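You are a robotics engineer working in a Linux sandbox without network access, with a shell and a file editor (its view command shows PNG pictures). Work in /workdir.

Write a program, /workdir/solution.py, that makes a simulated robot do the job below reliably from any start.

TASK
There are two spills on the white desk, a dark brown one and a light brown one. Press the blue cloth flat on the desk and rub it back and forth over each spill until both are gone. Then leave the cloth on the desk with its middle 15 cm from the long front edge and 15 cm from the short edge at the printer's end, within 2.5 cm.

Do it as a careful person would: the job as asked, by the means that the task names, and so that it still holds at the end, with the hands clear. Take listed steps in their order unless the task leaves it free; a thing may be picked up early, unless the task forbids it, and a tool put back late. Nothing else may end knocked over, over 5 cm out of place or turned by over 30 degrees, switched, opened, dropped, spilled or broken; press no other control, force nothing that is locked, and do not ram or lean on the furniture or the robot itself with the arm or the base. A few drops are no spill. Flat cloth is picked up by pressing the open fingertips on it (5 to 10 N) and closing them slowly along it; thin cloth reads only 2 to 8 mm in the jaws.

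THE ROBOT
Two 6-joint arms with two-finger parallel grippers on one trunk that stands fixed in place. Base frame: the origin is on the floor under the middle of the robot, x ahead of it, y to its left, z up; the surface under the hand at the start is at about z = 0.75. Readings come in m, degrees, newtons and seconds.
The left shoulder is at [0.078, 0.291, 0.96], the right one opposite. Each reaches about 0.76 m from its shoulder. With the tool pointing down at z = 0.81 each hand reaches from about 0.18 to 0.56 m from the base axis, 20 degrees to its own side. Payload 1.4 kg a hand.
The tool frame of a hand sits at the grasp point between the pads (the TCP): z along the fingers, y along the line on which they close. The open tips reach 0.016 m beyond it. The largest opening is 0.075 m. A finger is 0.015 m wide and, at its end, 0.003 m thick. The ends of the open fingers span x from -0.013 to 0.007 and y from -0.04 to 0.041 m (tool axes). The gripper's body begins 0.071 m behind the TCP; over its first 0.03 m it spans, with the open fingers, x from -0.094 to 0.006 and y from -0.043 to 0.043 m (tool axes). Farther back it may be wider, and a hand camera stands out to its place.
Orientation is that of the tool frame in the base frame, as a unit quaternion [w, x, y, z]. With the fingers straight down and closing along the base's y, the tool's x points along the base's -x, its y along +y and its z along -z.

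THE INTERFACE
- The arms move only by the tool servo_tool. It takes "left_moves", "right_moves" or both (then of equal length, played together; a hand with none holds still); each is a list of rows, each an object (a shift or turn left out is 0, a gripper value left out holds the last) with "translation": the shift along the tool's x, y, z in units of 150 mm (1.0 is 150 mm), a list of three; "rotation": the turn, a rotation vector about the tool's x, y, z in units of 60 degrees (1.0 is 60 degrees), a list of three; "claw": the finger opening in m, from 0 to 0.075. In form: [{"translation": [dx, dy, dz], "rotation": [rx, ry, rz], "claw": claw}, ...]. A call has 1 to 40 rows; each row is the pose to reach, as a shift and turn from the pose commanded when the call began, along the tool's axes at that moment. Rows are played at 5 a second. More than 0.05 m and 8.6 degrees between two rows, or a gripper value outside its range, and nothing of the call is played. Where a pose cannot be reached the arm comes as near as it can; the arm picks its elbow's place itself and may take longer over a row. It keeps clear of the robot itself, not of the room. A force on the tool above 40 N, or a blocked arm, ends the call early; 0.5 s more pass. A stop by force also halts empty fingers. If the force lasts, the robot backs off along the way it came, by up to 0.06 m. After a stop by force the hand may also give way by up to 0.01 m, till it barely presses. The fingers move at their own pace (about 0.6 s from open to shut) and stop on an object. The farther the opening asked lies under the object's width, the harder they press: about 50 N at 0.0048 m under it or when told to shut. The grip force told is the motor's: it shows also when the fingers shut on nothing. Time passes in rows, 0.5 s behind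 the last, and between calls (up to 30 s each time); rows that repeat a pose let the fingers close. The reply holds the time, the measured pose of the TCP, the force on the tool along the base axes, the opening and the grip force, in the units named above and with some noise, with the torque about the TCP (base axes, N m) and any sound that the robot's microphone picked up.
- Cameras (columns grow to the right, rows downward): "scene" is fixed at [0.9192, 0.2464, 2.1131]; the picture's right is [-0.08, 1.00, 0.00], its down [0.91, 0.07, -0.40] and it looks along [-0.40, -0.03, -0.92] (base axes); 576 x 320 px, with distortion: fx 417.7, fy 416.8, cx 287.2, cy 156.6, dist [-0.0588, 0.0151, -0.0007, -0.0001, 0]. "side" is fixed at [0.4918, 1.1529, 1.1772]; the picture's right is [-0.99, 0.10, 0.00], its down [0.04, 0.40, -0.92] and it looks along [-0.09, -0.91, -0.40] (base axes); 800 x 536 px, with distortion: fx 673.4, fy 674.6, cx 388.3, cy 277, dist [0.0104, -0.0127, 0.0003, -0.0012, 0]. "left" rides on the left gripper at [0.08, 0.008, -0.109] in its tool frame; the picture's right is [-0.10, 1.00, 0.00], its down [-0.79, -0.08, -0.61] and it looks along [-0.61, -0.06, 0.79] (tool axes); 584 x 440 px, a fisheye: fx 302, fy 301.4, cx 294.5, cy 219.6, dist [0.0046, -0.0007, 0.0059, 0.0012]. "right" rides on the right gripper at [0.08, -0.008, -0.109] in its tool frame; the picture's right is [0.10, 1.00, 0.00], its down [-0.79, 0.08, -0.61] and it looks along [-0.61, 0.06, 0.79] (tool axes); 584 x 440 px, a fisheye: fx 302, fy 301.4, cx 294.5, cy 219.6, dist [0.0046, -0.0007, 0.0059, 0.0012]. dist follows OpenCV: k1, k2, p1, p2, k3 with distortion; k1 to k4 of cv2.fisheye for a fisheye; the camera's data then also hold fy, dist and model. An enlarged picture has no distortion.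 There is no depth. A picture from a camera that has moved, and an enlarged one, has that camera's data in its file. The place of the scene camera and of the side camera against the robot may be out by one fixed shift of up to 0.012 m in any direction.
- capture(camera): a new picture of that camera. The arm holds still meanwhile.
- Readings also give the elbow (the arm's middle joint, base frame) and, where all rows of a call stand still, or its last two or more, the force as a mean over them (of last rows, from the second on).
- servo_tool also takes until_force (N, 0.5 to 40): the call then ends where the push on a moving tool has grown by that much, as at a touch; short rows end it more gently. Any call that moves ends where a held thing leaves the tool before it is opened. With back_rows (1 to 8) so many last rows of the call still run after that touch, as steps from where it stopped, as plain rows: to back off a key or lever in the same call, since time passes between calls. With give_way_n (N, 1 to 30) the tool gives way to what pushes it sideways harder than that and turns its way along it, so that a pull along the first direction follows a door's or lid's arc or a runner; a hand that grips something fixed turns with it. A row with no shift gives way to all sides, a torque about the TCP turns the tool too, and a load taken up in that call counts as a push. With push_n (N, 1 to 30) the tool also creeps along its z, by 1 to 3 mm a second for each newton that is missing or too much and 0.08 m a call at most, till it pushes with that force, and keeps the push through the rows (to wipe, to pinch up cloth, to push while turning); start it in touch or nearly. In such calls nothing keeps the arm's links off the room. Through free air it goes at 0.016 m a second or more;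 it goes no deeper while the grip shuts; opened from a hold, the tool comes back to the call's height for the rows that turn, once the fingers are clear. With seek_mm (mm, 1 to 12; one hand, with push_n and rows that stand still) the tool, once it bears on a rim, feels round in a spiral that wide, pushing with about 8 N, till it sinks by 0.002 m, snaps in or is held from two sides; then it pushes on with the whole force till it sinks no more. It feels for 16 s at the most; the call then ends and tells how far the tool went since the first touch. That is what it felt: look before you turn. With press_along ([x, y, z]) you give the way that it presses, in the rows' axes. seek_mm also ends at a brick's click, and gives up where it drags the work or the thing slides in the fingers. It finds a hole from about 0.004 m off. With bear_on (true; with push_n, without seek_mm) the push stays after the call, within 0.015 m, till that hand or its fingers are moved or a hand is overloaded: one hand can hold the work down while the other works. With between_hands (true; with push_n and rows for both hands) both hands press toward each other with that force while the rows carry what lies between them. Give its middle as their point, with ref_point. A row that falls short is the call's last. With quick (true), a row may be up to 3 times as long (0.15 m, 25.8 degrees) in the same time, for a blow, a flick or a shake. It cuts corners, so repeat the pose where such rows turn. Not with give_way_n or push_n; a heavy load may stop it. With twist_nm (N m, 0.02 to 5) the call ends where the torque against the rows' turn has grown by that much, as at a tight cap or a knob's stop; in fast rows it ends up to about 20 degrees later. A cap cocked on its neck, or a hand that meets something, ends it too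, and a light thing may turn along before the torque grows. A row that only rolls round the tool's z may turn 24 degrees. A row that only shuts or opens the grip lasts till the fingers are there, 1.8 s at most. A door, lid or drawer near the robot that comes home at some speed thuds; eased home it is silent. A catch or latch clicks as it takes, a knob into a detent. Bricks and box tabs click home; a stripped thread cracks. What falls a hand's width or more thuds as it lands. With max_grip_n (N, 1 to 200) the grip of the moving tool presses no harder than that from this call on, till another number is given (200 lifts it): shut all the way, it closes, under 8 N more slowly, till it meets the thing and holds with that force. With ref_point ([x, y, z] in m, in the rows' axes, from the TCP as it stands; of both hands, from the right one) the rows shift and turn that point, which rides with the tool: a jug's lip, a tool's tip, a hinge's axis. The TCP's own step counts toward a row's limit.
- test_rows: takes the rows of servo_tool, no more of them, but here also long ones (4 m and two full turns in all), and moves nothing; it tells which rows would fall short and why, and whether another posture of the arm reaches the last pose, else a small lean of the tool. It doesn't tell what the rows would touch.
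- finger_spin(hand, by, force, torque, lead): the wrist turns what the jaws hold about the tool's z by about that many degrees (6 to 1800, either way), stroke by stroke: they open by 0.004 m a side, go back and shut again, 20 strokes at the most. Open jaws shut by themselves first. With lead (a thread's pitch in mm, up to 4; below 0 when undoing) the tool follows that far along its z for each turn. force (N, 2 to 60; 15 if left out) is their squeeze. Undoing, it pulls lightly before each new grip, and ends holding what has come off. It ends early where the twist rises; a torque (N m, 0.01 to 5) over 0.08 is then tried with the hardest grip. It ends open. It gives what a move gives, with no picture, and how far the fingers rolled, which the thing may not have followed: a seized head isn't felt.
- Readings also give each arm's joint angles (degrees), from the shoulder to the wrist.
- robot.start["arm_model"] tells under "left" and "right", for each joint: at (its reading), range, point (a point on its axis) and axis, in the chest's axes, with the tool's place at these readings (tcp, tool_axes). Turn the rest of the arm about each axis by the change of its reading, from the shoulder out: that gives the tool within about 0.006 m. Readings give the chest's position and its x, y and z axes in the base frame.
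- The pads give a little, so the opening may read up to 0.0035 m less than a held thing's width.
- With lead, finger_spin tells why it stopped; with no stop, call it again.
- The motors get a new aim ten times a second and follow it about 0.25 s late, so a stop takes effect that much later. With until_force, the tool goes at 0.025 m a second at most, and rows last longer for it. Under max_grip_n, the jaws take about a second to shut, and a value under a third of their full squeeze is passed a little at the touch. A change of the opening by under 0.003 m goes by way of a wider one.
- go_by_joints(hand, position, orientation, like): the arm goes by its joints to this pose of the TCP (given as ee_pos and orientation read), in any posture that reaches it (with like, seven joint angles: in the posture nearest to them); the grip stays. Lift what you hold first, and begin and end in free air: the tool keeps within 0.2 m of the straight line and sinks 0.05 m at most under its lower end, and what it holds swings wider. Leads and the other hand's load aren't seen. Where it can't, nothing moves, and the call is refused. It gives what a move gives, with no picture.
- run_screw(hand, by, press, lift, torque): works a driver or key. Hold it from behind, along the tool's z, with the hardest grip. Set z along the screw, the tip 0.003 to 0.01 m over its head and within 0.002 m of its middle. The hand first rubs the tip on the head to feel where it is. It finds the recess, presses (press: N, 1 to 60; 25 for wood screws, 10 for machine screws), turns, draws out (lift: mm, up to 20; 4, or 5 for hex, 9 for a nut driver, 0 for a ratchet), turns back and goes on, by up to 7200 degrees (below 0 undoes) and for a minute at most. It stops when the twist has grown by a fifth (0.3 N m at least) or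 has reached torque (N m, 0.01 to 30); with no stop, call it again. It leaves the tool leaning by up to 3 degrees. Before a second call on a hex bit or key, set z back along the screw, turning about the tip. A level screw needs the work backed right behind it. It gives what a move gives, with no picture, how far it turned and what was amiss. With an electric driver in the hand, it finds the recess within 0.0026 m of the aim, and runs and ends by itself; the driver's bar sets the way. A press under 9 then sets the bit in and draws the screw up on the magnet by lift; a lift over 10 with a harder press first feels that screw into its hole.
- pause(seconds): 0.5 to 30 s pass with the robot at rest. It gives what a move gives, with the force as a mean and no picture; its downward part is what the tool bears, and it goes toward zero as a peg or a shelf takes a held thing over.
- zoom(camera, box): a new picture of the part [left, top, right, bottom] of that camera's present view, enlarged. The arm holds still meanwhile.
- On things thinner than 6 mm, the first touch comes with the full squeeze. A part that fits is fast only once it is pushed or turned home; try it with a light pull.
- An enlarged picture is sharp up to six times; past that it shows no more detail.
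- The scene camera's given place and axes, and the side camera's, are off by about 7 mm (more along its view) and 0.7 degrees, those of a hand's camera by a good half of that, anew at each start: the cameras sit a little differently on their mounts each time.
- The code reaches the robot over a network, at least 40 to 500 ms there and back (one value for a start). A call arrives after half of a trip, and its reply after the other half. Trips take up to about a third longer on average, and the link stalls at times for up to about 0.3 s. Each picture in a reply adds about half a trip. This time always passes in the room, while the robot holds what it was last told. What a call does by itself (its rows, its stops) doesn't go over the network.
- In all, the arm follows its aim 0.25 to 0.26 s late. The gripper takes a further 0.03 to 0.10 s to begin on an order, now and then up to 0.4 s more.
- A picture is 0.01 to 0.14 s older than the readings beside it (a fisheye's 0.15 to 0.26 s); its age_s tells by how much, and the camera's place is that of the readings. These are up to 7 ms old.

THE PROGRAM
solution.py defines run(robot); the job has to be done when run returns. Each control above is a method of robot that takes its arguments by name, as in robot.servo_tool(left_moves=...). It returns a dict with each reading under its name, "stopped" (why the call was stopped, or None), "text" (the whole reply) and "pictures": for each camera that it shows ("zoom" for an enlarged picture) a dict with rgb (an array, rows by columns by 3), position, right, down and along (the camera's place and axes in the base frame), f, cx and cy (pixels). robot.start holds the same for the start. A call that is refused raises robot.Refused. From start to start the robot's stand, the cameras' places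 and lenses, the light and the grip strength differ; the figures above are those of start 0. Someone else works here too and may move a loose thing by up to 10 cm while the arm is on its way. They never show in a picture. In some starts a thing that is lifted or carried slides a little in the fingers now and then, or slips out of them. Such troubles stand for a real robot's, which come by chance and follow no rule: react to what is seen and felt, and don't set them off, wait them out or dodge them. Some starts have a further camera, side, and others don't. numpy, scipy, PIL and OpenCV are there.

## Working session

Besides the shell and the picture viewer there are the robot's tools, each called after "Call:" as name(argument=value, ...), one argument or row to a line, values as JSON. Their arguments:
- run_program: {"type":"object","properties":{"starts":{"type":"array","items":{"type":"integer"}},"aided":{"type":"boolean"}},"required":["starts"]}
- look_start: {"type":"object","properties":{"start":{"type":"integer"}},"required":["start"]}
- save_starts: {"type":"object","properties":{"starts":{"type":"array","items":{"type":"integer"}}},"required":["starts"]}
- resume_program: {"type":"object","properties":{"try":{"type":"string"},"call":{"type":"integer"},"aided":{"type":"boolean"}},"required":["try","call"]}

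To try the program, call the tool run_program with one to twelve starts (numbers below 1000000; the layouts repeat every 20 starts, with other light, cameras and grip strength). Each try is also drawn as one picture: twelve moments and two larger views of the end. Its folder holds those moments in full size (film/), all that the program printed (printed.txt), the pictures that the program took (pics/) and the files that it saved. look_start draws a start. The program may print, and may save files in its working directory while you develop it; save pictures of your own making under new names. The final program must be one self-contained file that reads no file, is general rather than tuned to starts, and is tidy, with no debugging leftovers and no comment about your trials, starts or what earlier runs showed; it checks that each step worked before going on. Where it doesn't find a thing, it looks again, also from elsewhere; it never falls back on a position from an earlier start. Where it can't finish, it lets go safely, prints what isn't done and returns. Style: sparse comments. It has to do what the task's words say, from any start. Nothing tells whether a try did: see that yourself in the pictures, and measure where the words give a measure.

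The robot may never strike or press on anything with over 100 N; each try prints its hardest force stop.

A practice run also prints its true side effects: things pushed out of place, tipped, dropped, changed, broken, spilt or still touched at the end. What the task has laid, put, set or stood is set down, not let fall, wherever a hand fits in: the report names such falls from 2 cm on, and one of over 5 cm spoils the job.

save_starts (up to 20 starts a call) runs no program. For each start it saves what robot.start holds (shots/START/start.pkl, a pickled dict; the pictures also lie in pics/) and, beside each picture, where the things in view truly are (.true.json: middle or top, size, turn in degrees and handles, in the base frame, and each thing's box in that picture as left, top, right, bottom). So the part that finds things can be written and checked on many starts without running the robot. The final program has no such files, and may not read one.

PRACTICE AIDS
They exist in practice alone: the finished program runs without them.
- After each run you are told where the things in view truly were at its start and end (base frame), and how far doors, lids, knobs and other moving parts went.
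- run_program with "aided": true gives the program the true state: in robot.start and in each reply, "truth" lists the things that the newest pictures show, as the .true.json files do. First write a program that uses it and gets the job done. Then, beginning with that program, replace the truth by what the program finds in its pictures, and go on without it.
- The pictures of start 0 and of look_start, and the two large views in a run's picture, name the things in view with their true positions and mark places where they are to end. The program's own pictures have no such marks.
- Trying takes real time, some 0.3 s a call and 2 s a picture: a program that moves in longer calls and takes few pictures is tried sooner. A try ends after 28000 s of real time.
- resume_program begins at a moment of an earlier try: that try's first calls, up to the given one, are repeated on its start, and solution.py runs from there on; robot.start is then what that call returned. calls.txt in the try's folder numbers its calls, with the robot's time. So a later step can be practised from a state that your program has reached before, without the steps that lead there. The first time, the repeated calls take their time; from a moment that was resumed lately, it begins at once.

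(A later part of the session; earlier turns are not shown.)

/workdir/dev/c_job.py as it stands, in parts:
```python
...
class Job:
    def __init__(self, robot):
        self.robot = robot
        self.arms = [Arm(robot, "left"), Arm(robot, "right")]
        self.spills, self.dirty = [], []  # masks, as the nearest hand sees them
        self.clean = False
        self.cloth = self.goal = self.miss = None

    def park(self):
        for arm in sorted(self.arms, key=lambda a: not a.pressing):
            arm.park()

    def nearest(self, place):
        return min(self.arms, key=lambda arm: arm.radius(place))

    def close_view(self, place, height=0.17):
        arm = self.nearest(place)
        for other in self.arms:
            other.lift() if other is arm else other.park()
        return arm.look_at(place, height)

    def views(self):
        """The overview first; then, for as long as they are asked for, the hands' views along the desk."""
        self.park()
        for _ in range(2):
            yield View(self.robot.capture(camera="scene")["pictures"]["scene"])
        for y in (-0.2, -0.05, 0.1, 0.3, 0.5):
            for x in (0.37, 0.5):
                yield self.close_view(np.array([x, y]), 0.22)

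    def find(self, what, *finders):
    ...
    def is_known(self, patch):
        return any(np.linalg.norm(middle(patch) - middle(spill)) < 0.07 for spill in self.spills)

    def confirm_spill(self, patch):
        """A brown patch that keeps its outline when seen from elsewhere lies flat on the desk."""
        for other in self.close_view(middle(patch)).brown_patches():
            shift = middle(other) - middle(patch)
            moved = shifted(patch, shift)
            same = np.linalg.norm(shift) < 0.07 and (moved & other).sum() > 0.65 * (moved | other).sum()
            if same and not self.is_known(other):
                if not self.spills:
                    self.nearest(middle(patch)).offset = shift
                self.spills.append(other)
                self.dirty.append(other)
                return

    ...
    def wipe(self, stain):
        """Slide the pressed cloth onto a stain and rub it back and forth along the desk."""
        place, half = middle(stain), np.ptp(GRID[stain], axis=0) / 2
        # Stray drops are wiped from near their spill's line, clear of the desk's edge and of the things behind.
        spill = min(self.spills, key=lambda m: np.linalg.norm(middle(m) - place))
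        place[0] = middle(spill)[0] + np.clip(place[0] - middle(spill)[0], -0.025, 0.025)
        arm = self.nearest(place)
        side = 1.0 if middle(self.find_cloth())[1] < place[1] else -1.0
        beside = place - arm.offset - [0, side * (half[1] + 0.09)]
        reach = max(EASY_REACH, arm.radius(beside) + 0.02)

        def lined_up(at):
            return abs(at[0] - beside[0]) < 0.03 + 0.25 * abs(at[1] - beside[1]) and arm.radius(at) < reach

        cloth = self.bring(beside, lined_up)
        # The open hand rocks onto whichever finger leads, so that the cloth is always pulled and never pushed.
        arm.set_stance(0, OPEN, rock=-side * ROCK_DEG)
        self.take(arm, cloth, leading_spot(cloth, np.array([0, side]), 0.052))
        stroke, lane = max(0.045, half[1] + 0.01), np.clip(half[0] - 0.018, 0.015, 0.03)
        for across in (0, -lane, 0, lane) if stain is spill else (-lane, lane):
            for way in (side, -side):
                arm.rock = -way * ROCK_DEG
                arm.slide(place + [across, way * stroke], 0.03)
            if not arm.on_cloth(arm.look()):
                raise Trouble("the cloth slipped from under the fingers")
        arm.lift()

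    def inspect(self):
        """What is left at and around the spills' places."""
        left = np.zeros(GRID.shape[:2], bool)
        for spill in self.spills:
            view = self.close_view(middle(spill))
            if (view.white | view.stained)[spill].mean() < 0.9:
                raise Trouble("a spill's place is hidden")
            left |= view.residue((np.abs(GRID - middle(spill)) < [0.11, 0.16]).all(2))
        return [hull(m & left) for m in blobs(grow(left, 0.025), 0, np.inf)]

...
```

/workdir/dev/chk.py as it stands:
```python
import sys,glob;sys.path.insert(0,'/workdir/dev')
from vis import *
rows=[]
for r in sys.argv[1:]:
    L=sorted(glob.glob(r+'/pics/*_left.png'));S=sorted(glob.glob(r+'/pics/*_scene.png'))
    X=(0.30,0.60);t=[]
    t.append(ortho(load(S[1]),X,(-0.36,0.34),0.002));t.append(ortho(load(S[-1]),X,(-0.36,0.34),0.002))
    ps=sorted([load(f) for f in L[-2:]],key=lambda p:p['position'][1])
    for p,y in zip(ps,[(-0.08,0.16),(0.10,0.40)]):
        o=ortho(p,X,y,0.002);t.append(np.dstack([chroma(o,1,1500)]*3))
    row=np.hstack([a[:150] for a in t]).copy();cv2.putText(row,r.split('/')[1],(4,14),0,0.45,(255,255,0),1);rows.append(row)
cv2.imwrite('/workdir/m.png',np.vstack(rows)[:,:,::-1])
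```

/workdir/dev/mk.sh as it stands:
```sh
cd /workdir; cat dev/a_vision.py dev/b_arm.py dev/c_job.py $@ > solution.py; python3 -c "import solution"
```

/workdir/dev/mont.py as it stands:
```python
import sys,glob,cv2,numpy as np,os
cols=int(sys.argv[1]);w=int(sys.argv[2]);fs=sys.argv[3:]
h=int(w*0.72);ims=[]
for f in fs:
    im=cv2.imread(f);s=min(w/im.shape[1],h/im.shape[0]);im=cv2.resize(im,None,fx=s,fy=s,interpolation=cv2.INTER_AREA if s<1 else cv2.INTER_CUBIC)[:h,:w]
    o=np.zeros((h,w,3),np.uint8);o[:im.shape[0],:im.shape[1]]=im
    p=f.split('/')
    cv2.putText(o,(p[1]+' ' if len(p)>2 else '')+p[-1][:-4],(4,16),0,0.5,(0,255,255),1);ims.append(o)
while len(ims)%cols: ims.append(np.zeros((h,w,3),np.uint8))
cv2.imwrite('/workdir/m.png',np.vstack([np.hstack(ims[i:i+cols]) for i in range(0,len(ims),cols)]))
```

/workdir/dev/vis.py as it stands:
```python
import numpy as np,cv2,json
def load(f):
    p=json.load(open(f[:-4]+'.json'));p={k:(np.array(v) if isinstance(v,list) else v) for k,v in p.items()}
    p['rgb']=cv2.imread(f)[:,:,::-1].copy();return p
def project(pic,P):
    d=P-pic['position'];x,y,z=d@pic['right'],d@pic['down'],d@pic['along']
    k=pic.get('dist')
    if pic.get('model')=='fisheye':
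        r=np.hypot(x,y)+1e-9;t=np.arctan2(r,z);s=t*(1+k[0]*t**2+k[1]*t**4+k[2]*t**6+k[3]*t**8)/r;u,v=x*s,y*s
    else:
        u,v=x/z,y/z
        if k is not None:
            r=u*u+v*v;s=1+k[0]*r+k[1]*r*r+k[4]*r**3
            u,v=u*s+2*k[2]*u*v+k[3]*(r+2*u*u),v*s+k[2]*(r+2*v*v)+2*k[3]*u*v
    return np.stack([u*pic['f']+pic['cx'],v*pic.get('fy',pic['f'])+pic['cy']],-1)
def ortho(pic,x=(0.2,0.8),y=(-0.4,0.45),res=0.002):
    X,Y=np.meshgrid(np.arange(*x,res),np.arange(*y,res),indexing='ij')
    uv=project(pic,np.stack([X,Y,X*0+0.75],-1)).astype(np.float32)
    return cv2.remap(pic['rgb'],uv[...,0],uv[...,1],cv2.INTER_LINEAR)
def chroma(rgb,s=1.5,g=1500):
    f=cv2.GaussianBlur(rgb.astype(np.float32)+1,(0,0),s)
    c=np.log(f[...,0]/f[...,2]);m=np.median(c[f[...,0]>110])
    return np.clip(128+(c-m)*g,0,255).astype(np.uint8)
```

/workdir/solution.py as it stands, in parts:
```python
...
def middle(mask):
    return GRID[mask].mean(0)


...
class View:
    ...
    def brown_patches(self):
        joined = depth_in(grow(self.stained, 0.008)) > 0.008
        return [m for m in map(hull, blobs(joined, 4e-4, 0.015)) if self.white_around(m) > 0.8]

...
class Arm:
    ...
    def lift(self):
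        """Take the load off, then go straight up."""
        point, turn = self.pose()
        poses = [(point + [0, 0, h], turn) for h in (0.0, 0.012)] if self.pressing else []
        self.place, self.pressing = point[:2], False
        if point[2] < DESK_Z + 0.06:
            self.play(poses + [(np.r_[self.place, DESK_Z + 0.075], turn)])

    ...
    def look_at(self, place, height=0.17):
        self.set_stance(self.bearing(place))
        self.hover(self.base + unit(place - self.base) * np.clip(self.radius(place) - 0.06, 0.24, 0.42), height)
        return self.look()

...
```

Call:
run_program(
  starts=[100,101,102,103,104,105,106,107,108,109,110,115],
)

```text
start 100: the program ran to its end; ended at 214 s after 108 calls; force stops 0; side effects: none; picture: runs/013_start100/film.png
truly, at the start (base frame, m): cleaning cloth middle [0.638, -0.072, 0.751], its own corners [[0.549, 0.0, 0.751], [0.566, -0.157, 0.751], [0.723, -0.142, 0.751], [0.706, 0.014, 0.751]], 100% lying open; desk right end top [0.47, 0.23, 0.75], turned -90.0 degrees; rubber stamp middle [0.615, 0.245, 0.789], turned -85.0 degrees; index card middle [0.588, 0.375, 0.751], turned -87.0 degrees; hole punch lever middle [0.69, 0.356, 0.808], turned to -0.0 degrees (shut 0.0, open 16.0); ink pad middle [0.698, 0.212, 0.758], turned -90.0 degrees; hole punch middle [0.7, 0.355, 0.769], turned -98.0 degrees; stapler arm middle [0.62, 0.519, 0.791], turned to -0.0 degrees (shut 0.0, open 9.0); stapler middle [0.62, 0.52, 0.766], turned -76.0 degrees; ink pad lid middle [0.772, 0.212, 0.753], turned to 180.0 degrees (shut 0.0, open 180.0); spray bottle trigger middle [0.664, -0.219, 0.975], turned to -0.0 degrees (shut 0.0, open 20.0)
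truly, at the end (base frame, m): cleaning cloth middle [0.422, -0.12, 0.751], its own corners [[0.404, -0.013, 0.751], [0.312, -0.124, 0.751], [0.43, -0.226, 0.751], [0.529, -0.106, 0.751]], 99% lying open; desk right end top [0.47, 0.23, 0.75], turned -90.0 degrees; index card middle [0.588, 0.375, 0.751], turned -87.0 degrees; stapler arm middle [0.62, 0.519, 0.791], turned to -0.0 degrees (shut 0.0, open 9.0); stapler middle [0.62, 0.52, 0.766], turned -76.0 degrees; rubber stamp middle [0.615, 0.245, 0.789], turned -85.0 degrees
truly, parts that move: hole punch lever turns from 0 (shut) to 16 (open) degrees: -0 at the start, -0 to -0 on the way, -0 at the end; stapler arm turns from 0 (shut) to 9 (open) degrees: -0 at the start, -0 to -0 on the way, -0 at the end; ink pad lid turns from 0 (shut) to 180 (open) degrees: 180 at the start, 180 to 180 on the way, 180 at the end; spray bottle trigger turns from 0 (shut) to 20 (open) degrees: -0 at the start, -0 to -0 on the way, -0 at the end; printer toner door turns from 0 (shut) to 88 (open) degrees: -0 at the start, -0 to -0 on the way, -0 at the end; top drawer unit drawer slides from 0 (shut) to 455 (open) mm: 0 at the start, 0 to 0 on the way, 0 at the end; printer power button slides from 0 (shut) to 2 (open) mm: -0 at the start, -0 to -0 on the way, -0 at the end; printer paper drawer slides from 0 (shut) to 320 (open) mm: 0 at the start, 0 to 0 on the way, 0 at the end
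No trace is left where the cloth wiped.
The cloth's middle lies 5 mm from its place.

start 101: the program ran to its end; ended at 182 s after 89 calls; force stops 0; side effects: none; picture: runs/013_start101/film.png
truly, at the start (base frame, m): cleaning cloth middle [0.688, -0.122, 0.751], its own corners [[0.599, -0.05, 0.751], [0.616, -0.207, 0.751], [0.773, -0.192, 0.751], [0.756, -0.036, 0.751]], 100% lying open; desk right end top [0.52, 0.18, 0.75], turned -90.0 degrees; rubber stamp middle [0.665, 0.195, 0.789], turned -85.0 degrees; spray bottle trigger middle [0.714, -0.269, 0.975], turned to -0.0 degrees (shut 0.0, open 20.0); index card middle [0.638, 0.325, 0.751], turned -87.0 degrees
truly, at the end (base frame, m): cleaning cloth middle [0.481, -0.171, 0.751], its own corners [[0.489, -0.058, 0.751], [0.38, -0.153, 0.751], [0.469, -0.281, 0.751], [0.577, -0.172, 0.751]], 94% lying open; desk right end top [0.52, 0.18, 0.75], turned -90.0 degrees; stapler arm middle [0.67, 0.468, 0.791], turned to -0.0 degrees (shut 0.0, open 9.0); index card middle [0.638, 0.325, 0.751], turned -87.0 degrees
truly, parts that move: spray bottle trigger turns from 0 (shut) to 20 (open) degrees: -0 at the start, -0 to -0 on the way, -0 at the end; stapler arm turns from 0 (shut) to 9 (open) degrees: -0 at the start, -0 to -0 on the way, -0 at the end; hole punch lever turns from 0 (shut) to 16 (open) degrees: -0 at the start, -0 to -0 on the way, -0 at the end; printer toner door turns from 0 (shut) to 88 (open) degrees: -0 at the start, -0 to -0 on the way, -0 at the end; ink pad lid turns from 0 (shut) to 180 (open) degrees: 180 at the start, 180 to 180 on the way, 180 at the end; top drawer unit drawer slides from 0 (shut) to 455 (open) mm: 0 at the start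, 0 to 0 on the way, 0 at the end; printer power button slides from 0 (shut) to 2 (open) mm: -0 at the start, -0 to -0 on the way, -0 at the end; printer paper drawer slides from 0 (shut) to 320 (open) mm: 0 at the start, 0 to 0 on the way, 0 at the end
No trace is left where the cloth wiped.
The cloth's middle lies 5 mm from its place.

start 102: the program ran to its end; ended at 237 s after 120 calls; force stops 0; side effects: none; picture: runs/013_start102/film.png
truly, at the start (base frame, m): cleaning cloth middle [0.638, -0.122, 0.751], its own corners [[0.549, -0.05, 0.751], [0.566, -0.207, 0.751], [0.723, -0.192, 0.751], [0.706, -0.036, 0.751]], 100% lying open; desk right end top [0.47, 0.18, 0.75], turned -90.0 degrees; spray bottle trigger middle [0.664, -0.269, 0.975], turned to -0.0 degrees (shut 0.0, open 20.0); rubber stamp middle [0.615, 0.195, 0.789], turned -85.0 degrees; spray bottle middle [0.7, -0.275, 0.885], turned -10.0 degrees; index card middle [0.588, 0.325, 0.751], turned -87.0 degrees; ink pad middle [0.698, 0.162, 0.758], turned -90.0 degrees; hole punch lever middle [0.69, 0.306, 0.808], turned to -0.0 degrees (shut 0.0, open 16.0); hole punch middle [0.7, 0.305, 0.769], turned -98.0 degrees; ink pad lid middle [0.772, 0.162, 0.753], turned to 180.0 degrees (shut 0.0, open 180.0); stapler arm middle [0.62, 0.469, 0.791], turned to -0.0 degrees (shut 0.0, open 9.0); stapler middle [0.62, 0.47, 0.766], turned -76.0 degrees
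truly, at the end (base frame, m): cleaning cloth middle [0.429, -0.164, 0.752], its own corners [[0.392, -0.269, 0.751], [0.525, -0.191, 0.751], [0.453, -0.06, 0.751], [0.377, -0.117, 0.751]], 84% lying open; desk right end top [0.47, 0.18, 0.75], turned -90.0 degrees; stapler arm middle [0.62, 0.469, 0.791], turned to -0.0 degrees (shut 0.0, open 9.0); index card middle [0.588, 0.325, 0.751], turned -87.0 degrees; stapler middle [0.62, 0.47, 0.766], turned -76.0 degrees; spray bottle trigger middle [0.664, -0.269, 0.975], turned to -0.0 degrees (shut 0.0, open 20.0)
truly, parts that move: spray bottle trigger turns from 0 (shut) to 20 (open) degrees: -0 at the start, -0 to -0 on the way, -0 at the end; hole punch lever turns from 0 (shut) to 16 (open) degrees: -0 at the start, -0 to -0 on the way, -0 at the end; ink pad lid turns from 0 (shut) to 180 (open) degrees: 180 at the start, 180 to 180 on the way, 180 at the end; stapler arm turns from 0 (shut) to 9 (open) degrees: -0 at the start, -0 to -0 on the way, -0 at the end; printer toner door turns from 0 (shut) to 88 (open) degrees: -0 at the start, -0 to -0 on the way, -0 at the end; top drawer unit drawer slides from 0 (shut) to 455 (open) mm: 0 at the start, 0 to 0 on the way, 0 at the end; printer power button slides from 0 (shut) to 2 (open) mm: -0 at the start, -0 to -0 on the way, -0 at the end; printer paper drawer slides from 0 (shut) to 320 (open) mm: 0 at the start, 0 to 0 on the way, 0 at the end
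clean_desk: the cloth slipped from under the fingers
No trace is left where the cloth wiped.
The cloth's middle lies 9 mm from its place.

start 103: the program ran to its end; ended at 178 s after 90 calls; force stops 0; side effects: none; picture: runs/013_start103/film.png
truly, at the start (base frame, m): cleaning cloth middle [0.638, -0.072, 0.751], its own corners [[0.549, 0.0, 0.751], [0.566, -0.157, 0.751], [0.723, -0.142, 0.751], [0.706, 0.014, 0.751]], 100% lying open; desk right end top [0.47, 0.23, 0.75], turned -90.0 degrees; spray bottle trigger middle [0.664, -0.219, 0.975], turned to -0.0 degrees (shut 0.0, open 20.0); spray bottle middle [0.7, -0.225, 0.885], turned -10.0 degrees; rubber stamp middle [0.615, 0.245, 0.789], turned -85.0 degrees; index card middle [0.588, 0.375, 0.751], turned -87.0 degrees
truly, at the end (base frame, m): cleaning cloth middle [0.43, -0.115, 0.751], its own corners [[0.434, -0.009, 0.751], [0.345, -0.071, 0.752], [0.404, -0.214, 0.751], [0.53, -0.126, 0.751]], 88% lying open; desk right end top [0.47, 0.23, 0.75], turned -90.0 degrees; index card middle [0.588, 0.375, 0.751], turned -87.0 degrees; stapler arm middle [0.62, 0.519, 0.791], turned to -0.0 degrees (shut 0.0, open 9.0); stapler middle [0.62, 0.52, 0.766], turned -76.0 degrees; rubber stamp middle [0.615, 0.245, 0.789], turned -85.0 degrees
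truly, parts that move: spray bottle trigger turns from 0 (shut) to 20 (open) degrees: -0 at the start, -0 to -0 on the way, -0 at the end; stapler arm turns from 0 (shut) to 9 (open) degrees: -0 at the start, -0 to -0 on the way, -0 at the end; hole punch lever turns from 0 (shut) to 16 (open) degrees: -0 at the start, -0 to -0 on the way, -0 at the end; ink pad lid turns from 0 (shut) to 180 (open) degrees: 180 at the start, 180 to 180 on the way, 180 at the end; printer toner door turns from 0 (shut) to 88 (open) degrees: -0 at the start, -0 to -0 on the way, -0 at the end; top drawer unit drawer slides from 0 (shut) to 455 (open) mm: 0 at the start, 0 to 0 on the way, 0 at the end; printer power button slides from 0 (shut) to 2 (open) mm: -0 at the start, -0 to -0 on the way, -0 at the end; printer paper drawer slides from 0 (shut) to 320 (open) mm: 0 at the start, 0 to 0 on the way, 0 at the end
No trace is left where the cloth wiped.
The cloth's middle lies 1 mm from its place.

start 104: the program ran to its end; ended at 200 s after 91 calls; force stops 0; side effects: none; picture: runs/013_start104/film.png
truly, at the start (base frame, m): cleaning cloth middle [0.688, -0.122, 0.751], its own corners [[0.599, -0.05, 0.751], [0.616, -0.207, 0.751], [0.773, -0.192, 0.751], [0.756, -0.036, 0.751]], 100% lying open; desk right end top [0.52, 0.18, 0.75], turned -90.0 degrees; spray bottle trigger middle [0.714, -0.269, 0.975], turned to -0.0 degrees (shut 0.0, open 20.0); spray bottle middle [0.75, -0.275, 0.885], turned -10.0 degrees; rubber stamp middle [0.665, 0.195, 0.789], turned -85.0 degrees
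truly, at the end (base frame, m): cleaning cloth middle [0.475, -0.169, 0.752], its own corners [[0.485, -0.061, 0.751], [0.396, -0.121, 0.751], [0.444, -0.27, 0.751], [0.572, -0.185, 0.751]], 88% lying open; desk right end top [0.52, 0.18, 0.75], turned -90.0 degrees; stapler arm middle [0.67, 0.468, 0.791], turned to -0.0 degrees (shut 0.0, open 9.0); index card middle [0.638, 0.325, 0.751], turned -87.0 degrees
truly, parts that move: spray bottle trigger turns from 0 (shut) to 20 (open) degrees: -0 at the start, -0 to -0 on the way, -0 at the end; stapler arm turns from 0 (shut) to 9 (open) degrees: -0 at the start, -0 to -0 on the way, -0 at the end; hole punch lever turns from 0 (shut) to 16 (open) degrees: -0 at the start, -0 to -0 on the way, -0 at the end; ink pad lid turns from 0 (shut) to 180 (open) degrees: 180 at the start, 180 to 180 on the way, 180 at the end; printer toner door turns from 0 (shut) to 88 (open) degrees: -0 at the start, -0 to -0 on the way, -0 at the end; top drawer unit drawer slides from 0 (shut) to 455 (open) mm: 0 at the start, 0 to 0 on the way, 0 at the end; printer power button slides from 0 (shut) to 2 (open) mm: -0 at the start, -0 to -0 on the way, -0 at the end; printer paper drawer slides from 0 (shut) to 320 (open) mm: 0 at the start, 0 to 0 on the way, 0 at the end
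No trace is left where the cloth wiped.
The cloth's middle lies 2 mm from its place.

start 105: the program ran to its end; ended at 181 s after 81 calls; force stops 0; side effects: none; picture: runs/013_start105/film.png
truly, at the start (base frame, m): cleaning cloth middle [0.638, -0.122, 0.751], its own corners [[0.549, -0.05, 0.751], [0.566, -0.207, 0.751], [0.723, -0.192, 0.751], [0.706, -0.036, 0.751]], 100% lying open; desk right end top [0.47, 0.18, 0.75], turned -90.0 degrees; spray bottle trigger middle [0.664, -0.269, 0.975], turned to -0.0 degrees (shut 0.0, open 20.0); rubber stamp middle [0.615, 0.195, 0.789], turned -85.0 degrees; spray bottle middle [0.7, -0.275, 0.885], turned -10.0 degrees
truly, at the end (base frame, m): cleaning cloth middle [0.433, -0.161, 0.751], its own corners [[0.492, -0.07, 0.751], [0.359, -0.084, 0.751], [0.363, -0.237, 0.751], [0.516, -0.222, 0.751]], 94% lying open; desk right end top [0.47, 0.18, 0.75], turned -90.0 degrees; stapler arm middle [0.62, 0.469, 0.791], turned to -0.0 degrees (shut 0.0, open 9.0); index card middle [0.588, 0.325, 0.751], turned -87.0 degrees; stapler middle [0.62, 0.47, 0.766], turned -76.0 degrees; spray bottle trigger middle [0.664, -0.269, 0.975], turned to -0.0 degrees (shut 0.0, open 20.0)
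truly, parts that move: spray bottle trigger turns from 0 (shut) to 20 (open) degrees: -0 at the start, -0 to -0 on the way, -0 at the end; stapler arm turns from 0 (shut) to 9 (open) degrees: -0 at the start, -0 to -0 on the way, -0 at the end; hole punch lever turns from 0 (shut) to 16 (open) degrees: -0 at the start, -0 to -0 on the way, -0 at the end; ink pad lid turns from 0 (shut) to 180 (open) degrees: 180 at the start, 180 to 180 on the way, 180 at the end; printer toner door turns from 0 (shut) to 88 (open) degrees: -0 at the start, -0 to -0 on the way, -0 at the end; top drawer unit drawer slides from 0 (shut) to 455 (open) mm: 0 at the start, 0 to 0 on the way, 0 at the end; printer power button slides from 0 (shut) to 2 (open) mm: -0 at the start, -0 to -0 on the way, -0 at the end; printer paper drawer slides from 0 (shut) to 320 (open) mm: 0 at the start, 0 to 0 on the way, 0 at the end
No trace is left where the cloth wiped.
The cloth's middle lies 8 mm from its place.

start 106: the program ran to its end; ended at 178 s after 95 calls; force stops 0; side effects: none; picture: runs/013_start106/film.png
truly, at the start (base frame, m): cleaning cloth middle [0.638, -0.072, 0.751], its own corners [[0.549, 0.0, 0.751], [0.566, -0.157, 0.751], [0.723, -0.142, 0.751], [0.706, 0.014, 0.751]], 100% lying open; desk right end top [0.47, 0.23, 0.75], turned -90.0 degrees; spray bottle trigger middle [0.664, -0.219, 0.975], turned to -0.0 degrees (shut 0.0, open 20.0); spray bottle middle [0.7, -0.225, 0.885], turned -10.0 degrees; rubber stamp middle [0.615, 0.245, 0.789], turned -85.0 degrees; index card middle [0.588, 0.375, 0.751], turned -87.0 degrees
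truly, at the end (base frame, m): cleaning cloth middle [0.426, -0.118, 0.751], its own corners [[0.398, -0.009, 0.751], [0.321, -0.136, 0.751], [0.445, -0.225, 0.751], [0.526, -0.091, 0.751]], 98% lying open; desk right end top [0.47, 0.23, 0.75], turned -90.0 degrees; index card middle [0.588, 0.375, 0.751], turned -87.0 degrees; stapler arm middle [0.62, 0.519, 0.791], turned to -0.0 degrees (shut 0.0, open 9.0); stapler middle [0.62, 0.52, 0.766], turned -76.0 degrees; rubber stamp middle [0.615, 0.245, 0.789], turned -85.0 degrees
truly, parts that move: spray bottle trigger turns from 0 (shut) to 20 (open) degrees: -0 at the start, -0 to -0 on the way, -0 at the end; stapler arm turns from 0 (shut) to 9 (open) degrees: -0 at the start, -0 to -0 on the way, -0 at the end; hole punch lever turns from 0 (shut) to 16 (open) degrees: -0 at the start, -0 to -0 on the way, -0 at the end; printer toner door turns from 0 (shut) to 88 (open) degrees: -0 at the start, -0 to -0 on the way, -0 at the end; ink pad lid turns from 0 (shut) to 180 (open) degrees: 180 at the start, 180 to 180 on the way, 180 at the end; top drawer unit drawer slides from 0 (shut) to 455 (open) mm: 0 at the start, 0 to 0 on the way, 0 at the end; printer power button slides from 0 (shut) to 2 (open) mm: -0 at the start, -0 to -0 on the way, -0 at the end; printer paper drawer slides from 0 (shut) to 320 (open) mm: 0 at the start, 0 to 0 on the way, 0 at the end
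No trace is left where the cloth wiped.
The cloth's middle lies 4 mm from its place.

start 107: the program ran to its end; ended at 195 s after 94 calls; force stops 0; side effects: none; picture: runs/013_start107/film.png
truly, at the start (base frame, m): cleaning cloth middle [0.688, -0.122, 0.751], its own corners [[0.599, -0.05, 0.751], [0.616, -0.207, 0.751], [0.773, -0.192, 0.751], [0.756, -0.036, 0.751]], 100% lying open; desk right end top [0.52, 0.18, 0.75], turned -90.0 degrees; rubber stamp middle [0.665, 0.195, 0.789], turned -85.0 degrees; spray bottle trigger middle [0.714, -0.269, 0.975], turned to -0.0 degrees (shut 0.0, open 20.0)
truly, at the end (base frame, m): cleaning cloth middle [0.474, -0.169, 0.751], its own corners [[0.532, -0.084, 0.751], [0.396, -0.092, 0.751], [0.404, -0.245, 0.751], [0.558, -0.239, 0.751]], 97% lying open; desk right end top [0.52, 0.18, 0.75], turned -90.0 degrees; stapler arm middle [0.67, 0.468, 0.791], turned to -0.0 degrees (shut 0.0, open 9.0); index card middle [0.638, 0.325, 0.751], turned -87.0 degrees
truly, parts that move: spray bottle trigger turns from 0 (shut) to 20 (open) degrees: -0 at the start, -0 to -0 on the way, -0 at the end; stapler arm turns from 0 (shut) to 9 (open) degrees: -0 at the start, -0 to -0 on the way, -0 at the end; hole punch lever turns from 0 (shut) to 16 (open) degrees: -0 at the start, -0 to -0 on the way, -0 at the end; printer toner door turns from 0 (shut) to 88 (open) degrees: -0 at the start, -0 to -0 on the way, -0 at the end; top drawer unit drawer slides from 0 (shut) to 455 (open) mm: 0 at the start, 0 to 0 on the way, 0 at the end; ink pad lid turns from 0 (shut) to 180 (open) degrees: 180 at the start, 180 to 180 on the way, 180 at the end; printer power button slides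 from 0 (shut) to 2 (open) mm: -0 at the start, -0 to -0 on the way, -0 at the end; printer paper drawer slides from 0 (shut) to 320 (open) mm: 0 at the start, 0 to 0 on the way, 0 at the end
No trace is left where the cloth wiped.
The cloth's middle lies 4 mm from its place.

start 108: the program ran to its end; ended at 179 s after 91 calls; force stops 0; side effects: none; picture: runs/013_start108/film.png
truly, at the start (base frame, m): cleaning cloth middle [0.638, -0.122, 0.751], its own corners [[0.549, -0.05, 0.751], [0.566, -0.207, 0.751], [0.723, -0.192, 0.751], [0.706, -0.036, 0.751]], 100% lying open; desk right end top [0.47, 0.18, 0.75], turned -90.0 degrees; rubber stamp middle [0.615, 0.195, 0.789], turned -85.0 degrees; spray bottle trigger middle [0.664, -0.269, 0.975], turned to -0.0 degrees (shut 0.0, open 20.0); index card middle [0.588, 0.325, 0.751], turned -87.0 degrees; spray bottle middle [0.7, -0.275, 0.885], turned -10.0 degrees; ink pad middle [0.698, 0.162, 0.758], turned -90.0 degrees; hole punch lever middle [0.69, 0.306, 0.808], turned to -0.0 degrees (shut 0.0, open 16.0); hole punch middle [0.7, 0.305, 0.769], turned -98.0 degrees; stapler arm middle [0.62, 0.469, 0.791], turned to -0.0 degrees (shut 0.0, open 9.0); stapler middle [0.62, 0.47, 0.766], turned -76.0 degrees; ink pad lid middle [0.772, 0.162, 0.753], turned to 180.0 degrees (shut 0.0, open 180.0)
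truly, at the end (base frame, m): cleaning cloth middle [0.426, -0.169, 0.751], its own corners [[0.5, -0.095, 0.751], [0.364, -0.082, 0.751], [0.339, -0.23, 0.751], [0.493, -0.251, 0.751]], 95% lying open; desk right end top [0.47, 0.18, 0.75], turned -90.0 degrees; stapler arm middle [0.62, 0.469, 0.791], turned to -0.0 degrees (shut 0.0, open 9.0); index card middle [0.588, 0.325, 0.751], turned -87.0 degrees; stapler middle [0.62, 0.47, 0.766], turned -76.0 degrees; spray bottle trigger middle [0.664, -0.269, 0.975], turned to -0.0 degrees (shut 0.0, open 20.0)
truly, parts that move: spray bottle trigger turns from 0 (shut) to 20 (open) degrees: -0 at the start, -0 to -0 on the way, -0 at the end; hole punch lever turns from 0 (shut) to 16 (open) degrees: -0 at the start, -0 to -0 on the way, -0 at the end; stapler arm turns from 0 (shut) to 9 (open) degrees: -0 at the start, -0 to -0 on the way, -0 at the end; ink pad lid turns from 0 (shut) to 180 (open) degrees: 180 at the start, 180 to 180 on the way, 180 at the end; printer toner door turns from 0 (shut) to 88 (open) degrees: -0 at the start, -0 to -0 on the way, -0 at the end; top drawer unit drawer slides from 0 (shut) to 455 (open) mm: 0 at the start, 0 to 0 on the way, 0 at the end; printer power button slides from 0 (shut) to 2 (open) mm: -0 at the start, -0 to -0 on the way, -0 at the end; printer paper drawer slides from 0 (shut) to 320 (open) mm: 0 at the start, 0 to 0 on the way, 0 at the end
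No trace is left where the cloth wiped.
The cloth's middle lies 5 mm from its place.

start 109: the program ran to its end; ended at 214 s after 112 calls; force stops 0; side effects: none; picture: runs/013_start109/film.png
truly, at the start (base frame, m): cleaning cloth middle [0.638, -0.072, 0.751], its own corners [[0.549, 0.0, 0.751], [0.566, -0.157, 0.751], [0.723, -0.142, 0.751], [0.706, 0.014, 0.751]], 100% lying open; desk right end top [0.47, 0.23, 0.75], turned -90.0 degrees; spray bottle trigger middle [0.664, -0.219, 0.975], turned to -0.0 degrees (shut 0.0, open 20.0); rubber stamp middle [0.615, 0.245, 0.789], turned -85.0 degrees; spray bottle middle [0.7, -0.225, 0.885], turned -10.0 degrees
truly, at the end (base frame, m): cleaning cloth middle [0.43, -0.114, 0.751], its own corners [[0.412, -0.02, 0.751], [0.333, -0.081, 0.751], [0.408, -0.213, 0.751], [0.532, -0.121, 0.751]], 87% lying open; desk right end top [0.47, 0.23, 0.75], turned -90.0 degrees; index card middle [0.588, 0.375, 0.751], turned -87.0 degrees; stapler arm middle [0.62, 0.519, 0.791], turned to -0.0 degrees (shut 0.0, open 9.0); stapler middle [0.62, 0.52, 0.766], turned -76.0 degrees
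truly, parts that move: spray bottle trigger turns from 0 (shut) to 20 (open) degrees: -0 at the start, -0 to -0 on the way, -0 at the end; stapler arm turns from 0 (shut) to 9 (open) degrees: -0 at the start, -0 to -0 on the way, -0 at the end; hole punch lever turns from 0 (shut) to 16 (open) degrees: -0 at the start, -0 to -0 on the way, -0 at the end; printer toner door turns from 0 (shut) to 88 (open) degrees: -0 at the start, -0 to -0 on the way, -0 at the end; top drawer unit drawer slides from 0 (shut) to 455 (open) mm: 0 at the start, 0 to 0 on the way, 0 at the end; ink pad lid turns from 0 (shut) to 180 (open) degrees: 180 at the start, 180 to 180 on the way, 180 at the end; printer power button slides from 0 (shut) to 2 (open) mm: -0 at the start, -0 to -0 on the way, -0 at the end; printer paper drawer slides from 0 (shut) to 320 (open) mm: 0 at the start, 0 to 0 on the way, 0 at the end
No trace is left where the cloth wiped.
The cloth's middle lies 0 mm from its place.

start 110: the program ran to its end; ended at 221 s after 114 calls; force stops 0; side effects: none; picture: runs/013_start110/film.png
truly, at the start (base frame, m): cleaning cloth middle [0.688, -0.122, 0.751], its own corners [[0.599, -0.05, 0.751], [0.616, -0.207, 0.751], [0.773, -0.192, 0.751], [0.756, -0.036, 0.751]], 100% lying open; desk right end top [0.52, 0.18, 0.75], turned -90.0 degrees; spray bottle trigger middle [0.714, -0.269, 0.975], turned to -0.0 degrees (shut 0.0, open 20.0); spray bottle middle [0.75, -0.275, 0.885], turned -10.0 degrees; rubber stamp middle [0.665, 0.195, 0.789], turned -85.0 degrees
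truly, at the end (base frame, m): cleaning cloth middle [0.485, -0.165, 0.751], its own corners [[0.458, -0.059, 0.751], [0.387, -0.166, 0.751], [0.497, -0.276, 0.751], [0.579, -0.144, 0.751]], 89% lying open; desk right end top [0.52, 0.18, 0.75], turned -90.0 degrees; stapler arm middle [0.67, 0.468, 0.791], turned to -0.0 degrees (shut 0.0, open 9.0); index card middle [0.638, 0.325, 0.751], turned -87.0 degrees; stapler middle [0.67, 0.47, 0.766], turned -76.0 degrees
truly, parts that move: spray bottle trigger turns from 0 (shut) to 20 (open) degrees: -0 at the start, -0 to -0 on the way, -0 at the end; stapler arm turns from 0 (shut) to 9 (open) degrees: -0 at the start, -0 to -0 on the way, -0 at the end; hole punch lever turns from 0 (shut) to 16 (open) degrees: -0 at the start, -0 to -0 on the way, -0 at the end; ink pad lid turns from 0 (shut) to 180 (open) degrees: 180 at the start, 180 to 180 on the way, 180 at the end; printer toner door turns from 0 (shut) to 88 (open) degrees: -0 at the start, -0 to -0 on the way, -0 at the end; top drawer unit drawer slides from 0 (shut) to 455 (open) mm: 0 at the start, 0 to 0 on the way, 0 at the end; printer power button slides from 0 (shut) to 2 (open) mm: -0 at the start, -0 to -0 on the way, -0 at the end; printer paper drawer slides from 0 (shut) to 320 (open) mm: 0 at the start, 0 to 0 on the way, 0 at the end
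No trace is left where the cloth wiped.
The cloth's middle lies 10 mm from its place.

start 115: the program ran to its end; ended at 199 s after 101 calls; force stops 0; side effects: none; picture: runs/013_start115/film.png
truly, at the start (base frame, m): cleaning cloth middle [0.688, -0.122, 0.751], its own corners [[0.599, -0.05, 0.751], [0.616, -0.207, 0.751], [0.773, -0.192, 0.751], [0.756, -0.036, 0.751]], 100% lying open; desk right end top [0.52, 0.18, 0.75], turned -90.0 degrees; rubber stamp middle [0.665, 0.195, 0.789], turned -85.0 degrees; index card middle [0.638, 0.325, 0.751], turned -87.0 degrees; hole punch lever middle [0.74, 0.306, 0.808], turned to -0.0 degrees (shut 0.0, open 16.0); ink pad middle [0.748, 0.162, 0.758], turned -90.0 degrees
truly, at the end (base frame, m): cleaning cloth middle [0.481, -0.168, 0.751], its own corners [[0.468, -0.055, 0.751], [0.38, -0.175, 0.751], [0.489, -0.28, 0.751], [0.578, -0.153, 0.751]], 93% lying open; desk right end top [0.52, 0.18, 0.75], turned -90.0 degrees; stapler arm middle [0.67, 0.469, 0.791], turned to -0.0 degrees (shut 0.0, open 9.0); index card middle [0.638, 0.325, 0.751], turned -87.0 degrees
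truly, parts that move: hole punch lever turns from 0 (shut) to 16 (open) degrees: -0 at the start, -0 to -0 on the way, -0 at the end; stapler arm turns from 0 (shut) to 9 (open) degrees: -0 at the start, -0 to -0 on the way, -0 at the end; ink pad lid turns from 0 (shut) to 180 (open) degrees: 180 at the start, 180 to 180 on the way, 180 at the end; spray bottle trigger turns from 0 (shut) to 20 (open) degrees: -0 at the start, -0 to -0 on the way, -0 at the end; printer toner door turns from 0 (shut) to 88 (open) degrees: -0 at the start, -0 to -0 on the way, -0 at the end; top drawer unit drawer slides from 0 (shut) to 455 (open) mm: 0 at the start, 0 to 0 on the way, 0 at the end; printer power button slides from 0 (shut) to 2 (open) mm: -0 at the start, -0 to -0 on the way, -0 at the end; printer paper drawer slides from 0 (shut) to 320 (open) mm: 0 at the start, 0 to 0 on the way, 0 at the end
No trace is left where the cloth wiped.
The cloth's middle lies 1 mm from its place.
```

```bash
cd /workdir; cp solution.py dev/solution_v1.py; python3 dev/chk.py runs/013_*; python3 -c "
import cv2,numpy as np
m=cv2.imread('m.png');cv2.imwrite('m2.png',np.hstack([m[:900],m[900:]]))"; L=($(ls runs/013_start102/pics/*_left.png)); echo ${#L[@]}; python3 dev/mont.py 6 260 ${L[@]:3:18}
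```

```text
19
```

View /workdir/m2.png

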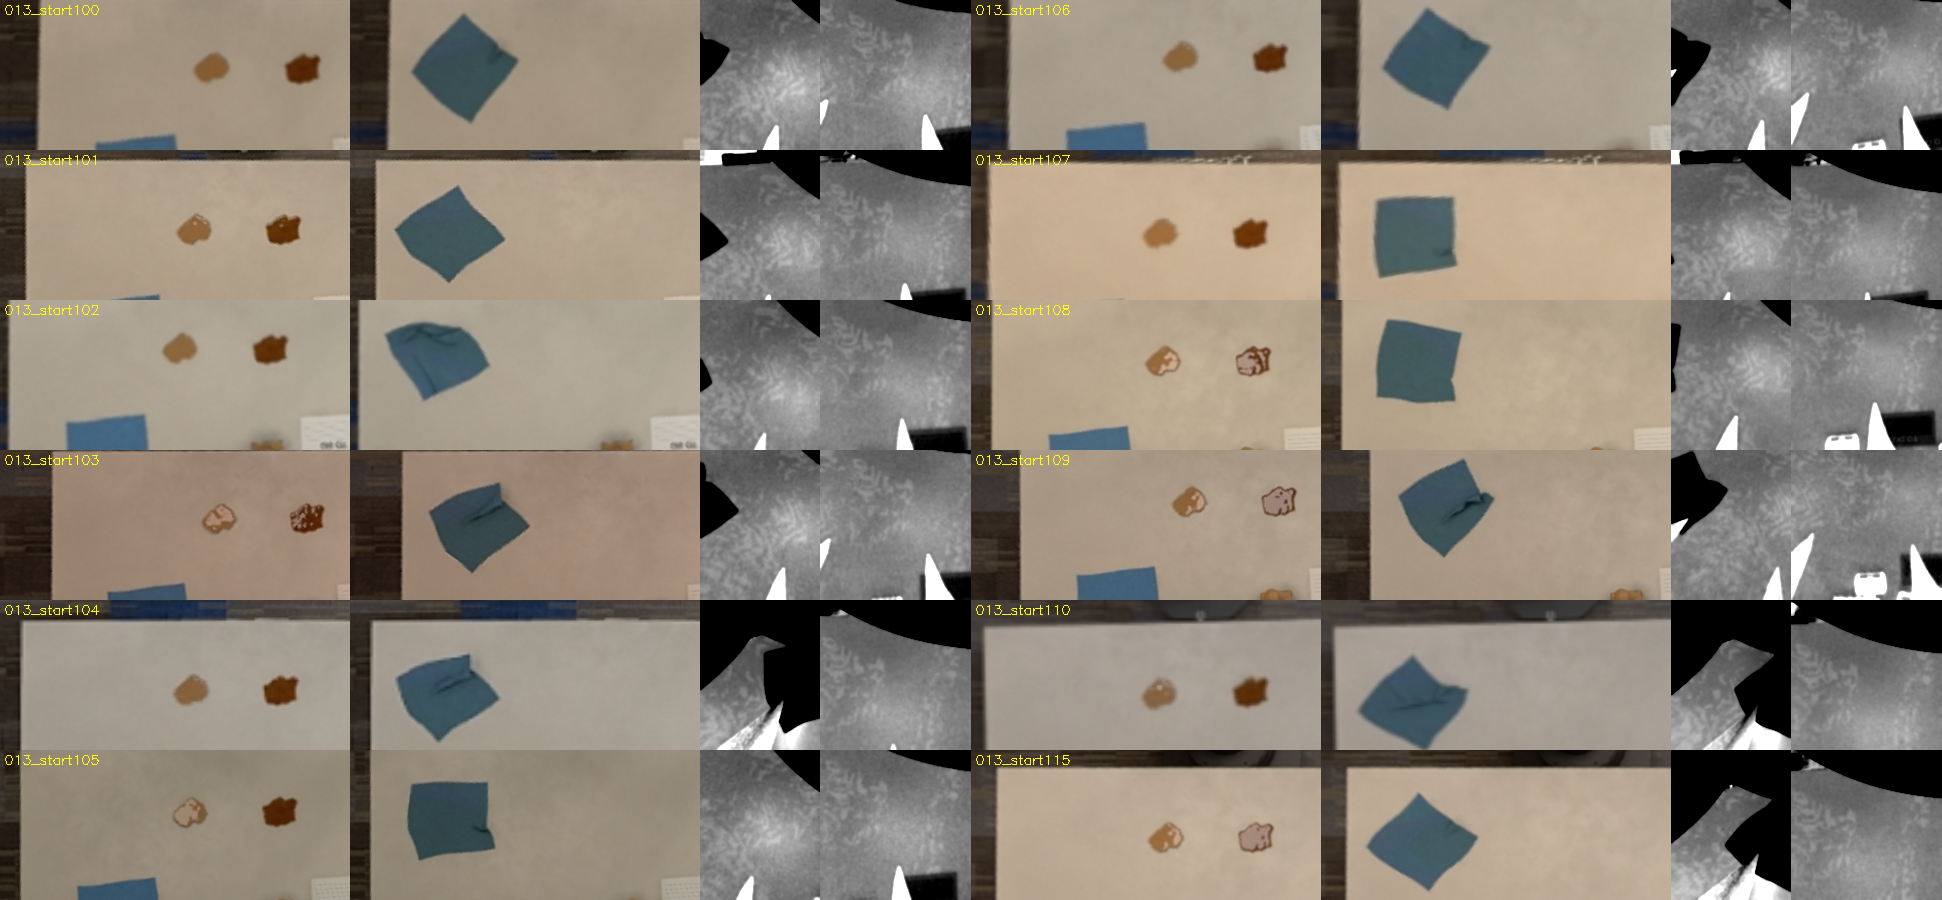

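View /workdir/m.png

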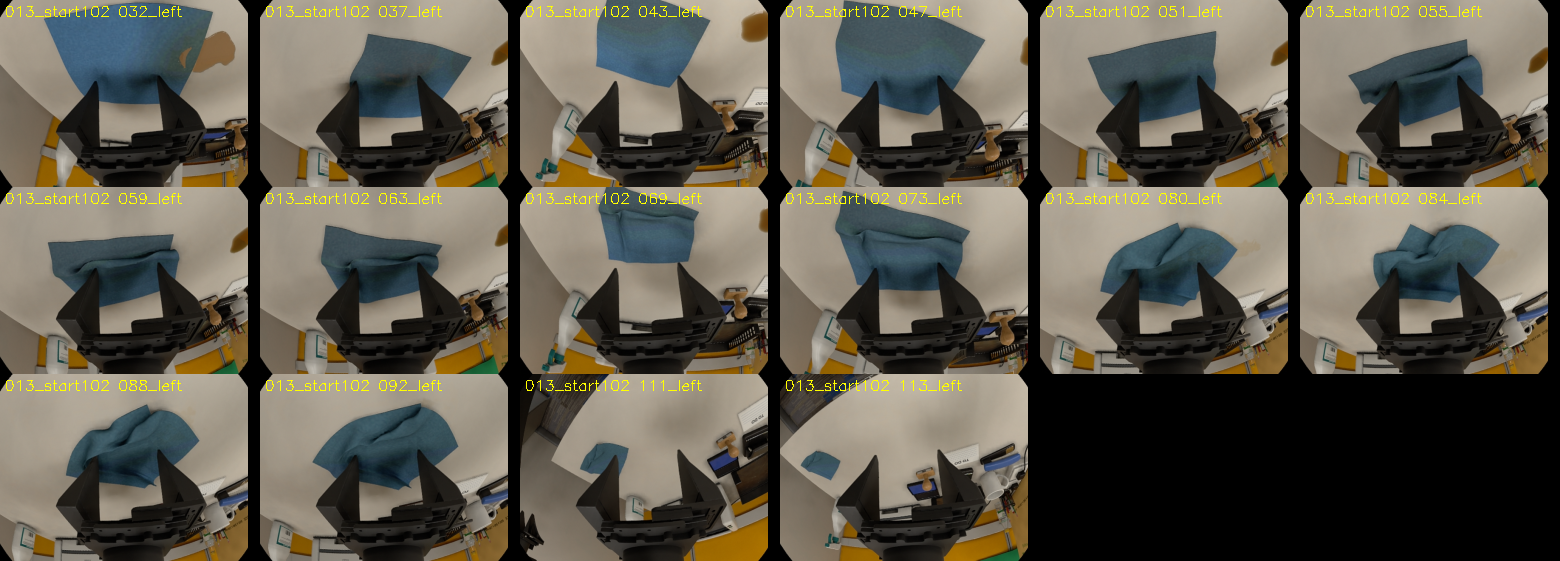

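```bash
cd /workdir && python3 - <<'E'
s=open('dev/chk.py').read()
s=s.replace("L=sorted(glob.glob(r+'/pics/*_left.png'))","L=[f for f in sorted(glob.glob(r+'/pics/*t.png')) if 0.99<json.load(open(f[:-4]+'.json'))['position'][2]<1.05];print(r[5:],*[f.split('/')[-1] for f in L[-2:]],end=' | ')")
open('dev/chk.py','w').write(s)
E
python3 dev/chk.py runs/013_start{104,110,115}
```

```text
013_start104 097_left.png 101_right.png | 013_start110 113_left.png 116_right.png | 013_start115 107_right.png 111_left.png | 
```

View /workdir/m.png

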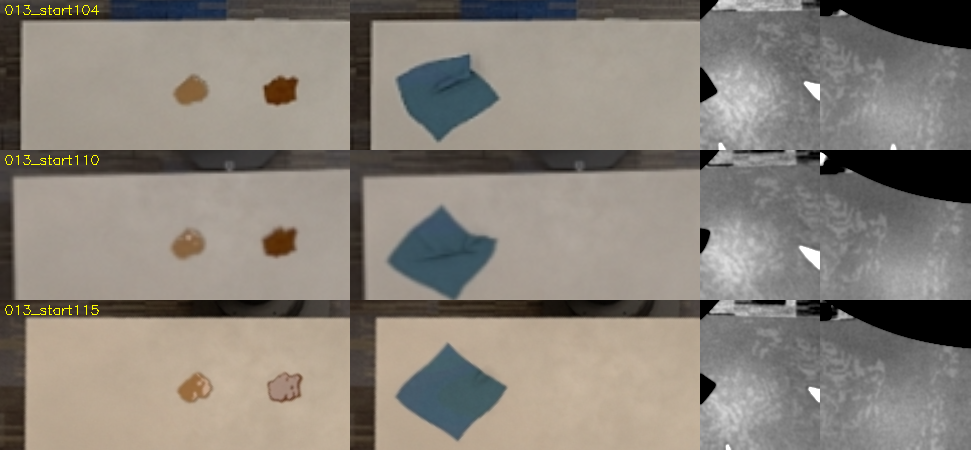

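```bash
cd /workdir && python3 - <<'E'
c=open('dev/c_job.py').read()
def rep(a,b):
    global c
    assert c.count(a)==1,a
    c=c.replace(a,b)
rep('''        self.spills, self.dirty = [], []  # masks, as the nearest hand sees them
''','''        self.spills = []  # each one's mask, and the arm whose camera measured it
        self.dirty = []  # masks of what is still to be wiped
''')
rep('''    def close_view(self, place, height=0.17):
        arm = self.nearest(place)
        for other in self.arms:
            other.lift() if other is arm else other.park()
        return arm.look_at(place, height)
''','''    def close_view(self, arm, place, height=0.17):
        self.park(but=arm)
        arm.lift()
        return arm.look_at(place, height)
''')
rep('''    def park(self):
        for arm in sorted(self.arms, key=lambda a: not a.pressing):
            arm.park()
''','''    def park(self, but=None):
        for arm in sorted(self.arms, key=lambda a: not a.pressing):
            if arm is not but:
                arm.park()
''')
rep('''            for x in (0.37, 0.5):
                yield self.close_view(np.array([x, y]), 0.22)
''','''            for place in np.array([[0.37, y], [0.5, y]]):
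                yield self.close_view(self.nearest(place), place, 0.22)
''')
rep("< 0.07 for spill in self.spills)","< 0.07 for spill, _ in self.spills)")
rep('''        for other in self.close_view(middle(patch)).brown_patches():
''','''        arm = self.nearest(middle(patch))
        for other in self.close_view(arm, middle(patch)).brown_patches():
''')
rep("self.nearest(middle(patch)).offset = shift","arm.offset = shift")
rep("self.spills.append(other)","self.spills.append((other, arm))")
rep('''        for other in self.arms:
            if other is not arm:
                other.park()
        self.cloth = self.miss = None''','''        self.park(but=arm)
        self.cloth = self.miss = None''')
old=c[c.index('        # Stray drops'):c.index('        side = 1.0')]
rep(old,'''        spill, arm = min(self.spills, key=lambda s: np.linalg.norm(middle(s[0]) - place))
        lanes = np.array([0, -1, 0, 1])
        if stain is not spill:
            # Stray drops are wiped from near their spill's line, clear of the desk's edge and of the things behind.
            place[0] = middle(spill)[0] + np.clip(place[0] - middle(spill)[0], -0.025, 0.025)
            arm, lanes = self.nearest(place), np.array([-1, 1])
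''')
rep("(half[1] + 0.09)","(half[1] + 0.105)")
rep('''        stroke, lane = max(0.045, half[1] + 0.01), np.clip(half[0] - 0.018, 0.015, 0.03)
        for across in (0, -lane, 0, lane) if stain is spill else (-lane, lane):
''','''        stroke = max(0.045, half[1] + 0.01)
        for across in lanes * np.clip(half[0] - 0.018, 0.015, 0.03):
''')
rep('''        for spill in self.spills:
            view = self.close_view(middle(spill))''','''        for spill, arm in self.spills:
            view = self.close_view(arm, middle(spill))''')
open('dev/c_job.py','w').write(c)
E
sh dev/mk.sh; awk 'length>120' solution.py; grep -n "close_view\|self.spills" solution.py | cut -c1-130
```

```text
396:        self.spills = []  # each one's mask, and the arm whose camera measured it
409:    def close_view(self, arm, place, height=0.17):
421:                yield self.close_view(self.nearest(place), place, 0.22)
436:        return any(np.linalg.norm(middle(patch) - middle(spill)) < 0.07 for spill, _ in self.spills)
441:        for other in self.close_view(arm, middle(patch)).brown_patches():
446:                if not self.spills:
448:                self.spills.append((other, arm))
457:                if len(self.spills) == 2:
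502:        spill, arm = min(self.spills, key=lambda s: np.linalg.norm(middle(s[0]) - place))
531:        for spill, arm in self.spills:
532:            view = self.close_view(arm, middle(spill))
570:        if len(self.spills) < 2:
571:            print(f"Not done: only {len(self.spills)} of the two spills were found.")
572:        if self.spills:
```

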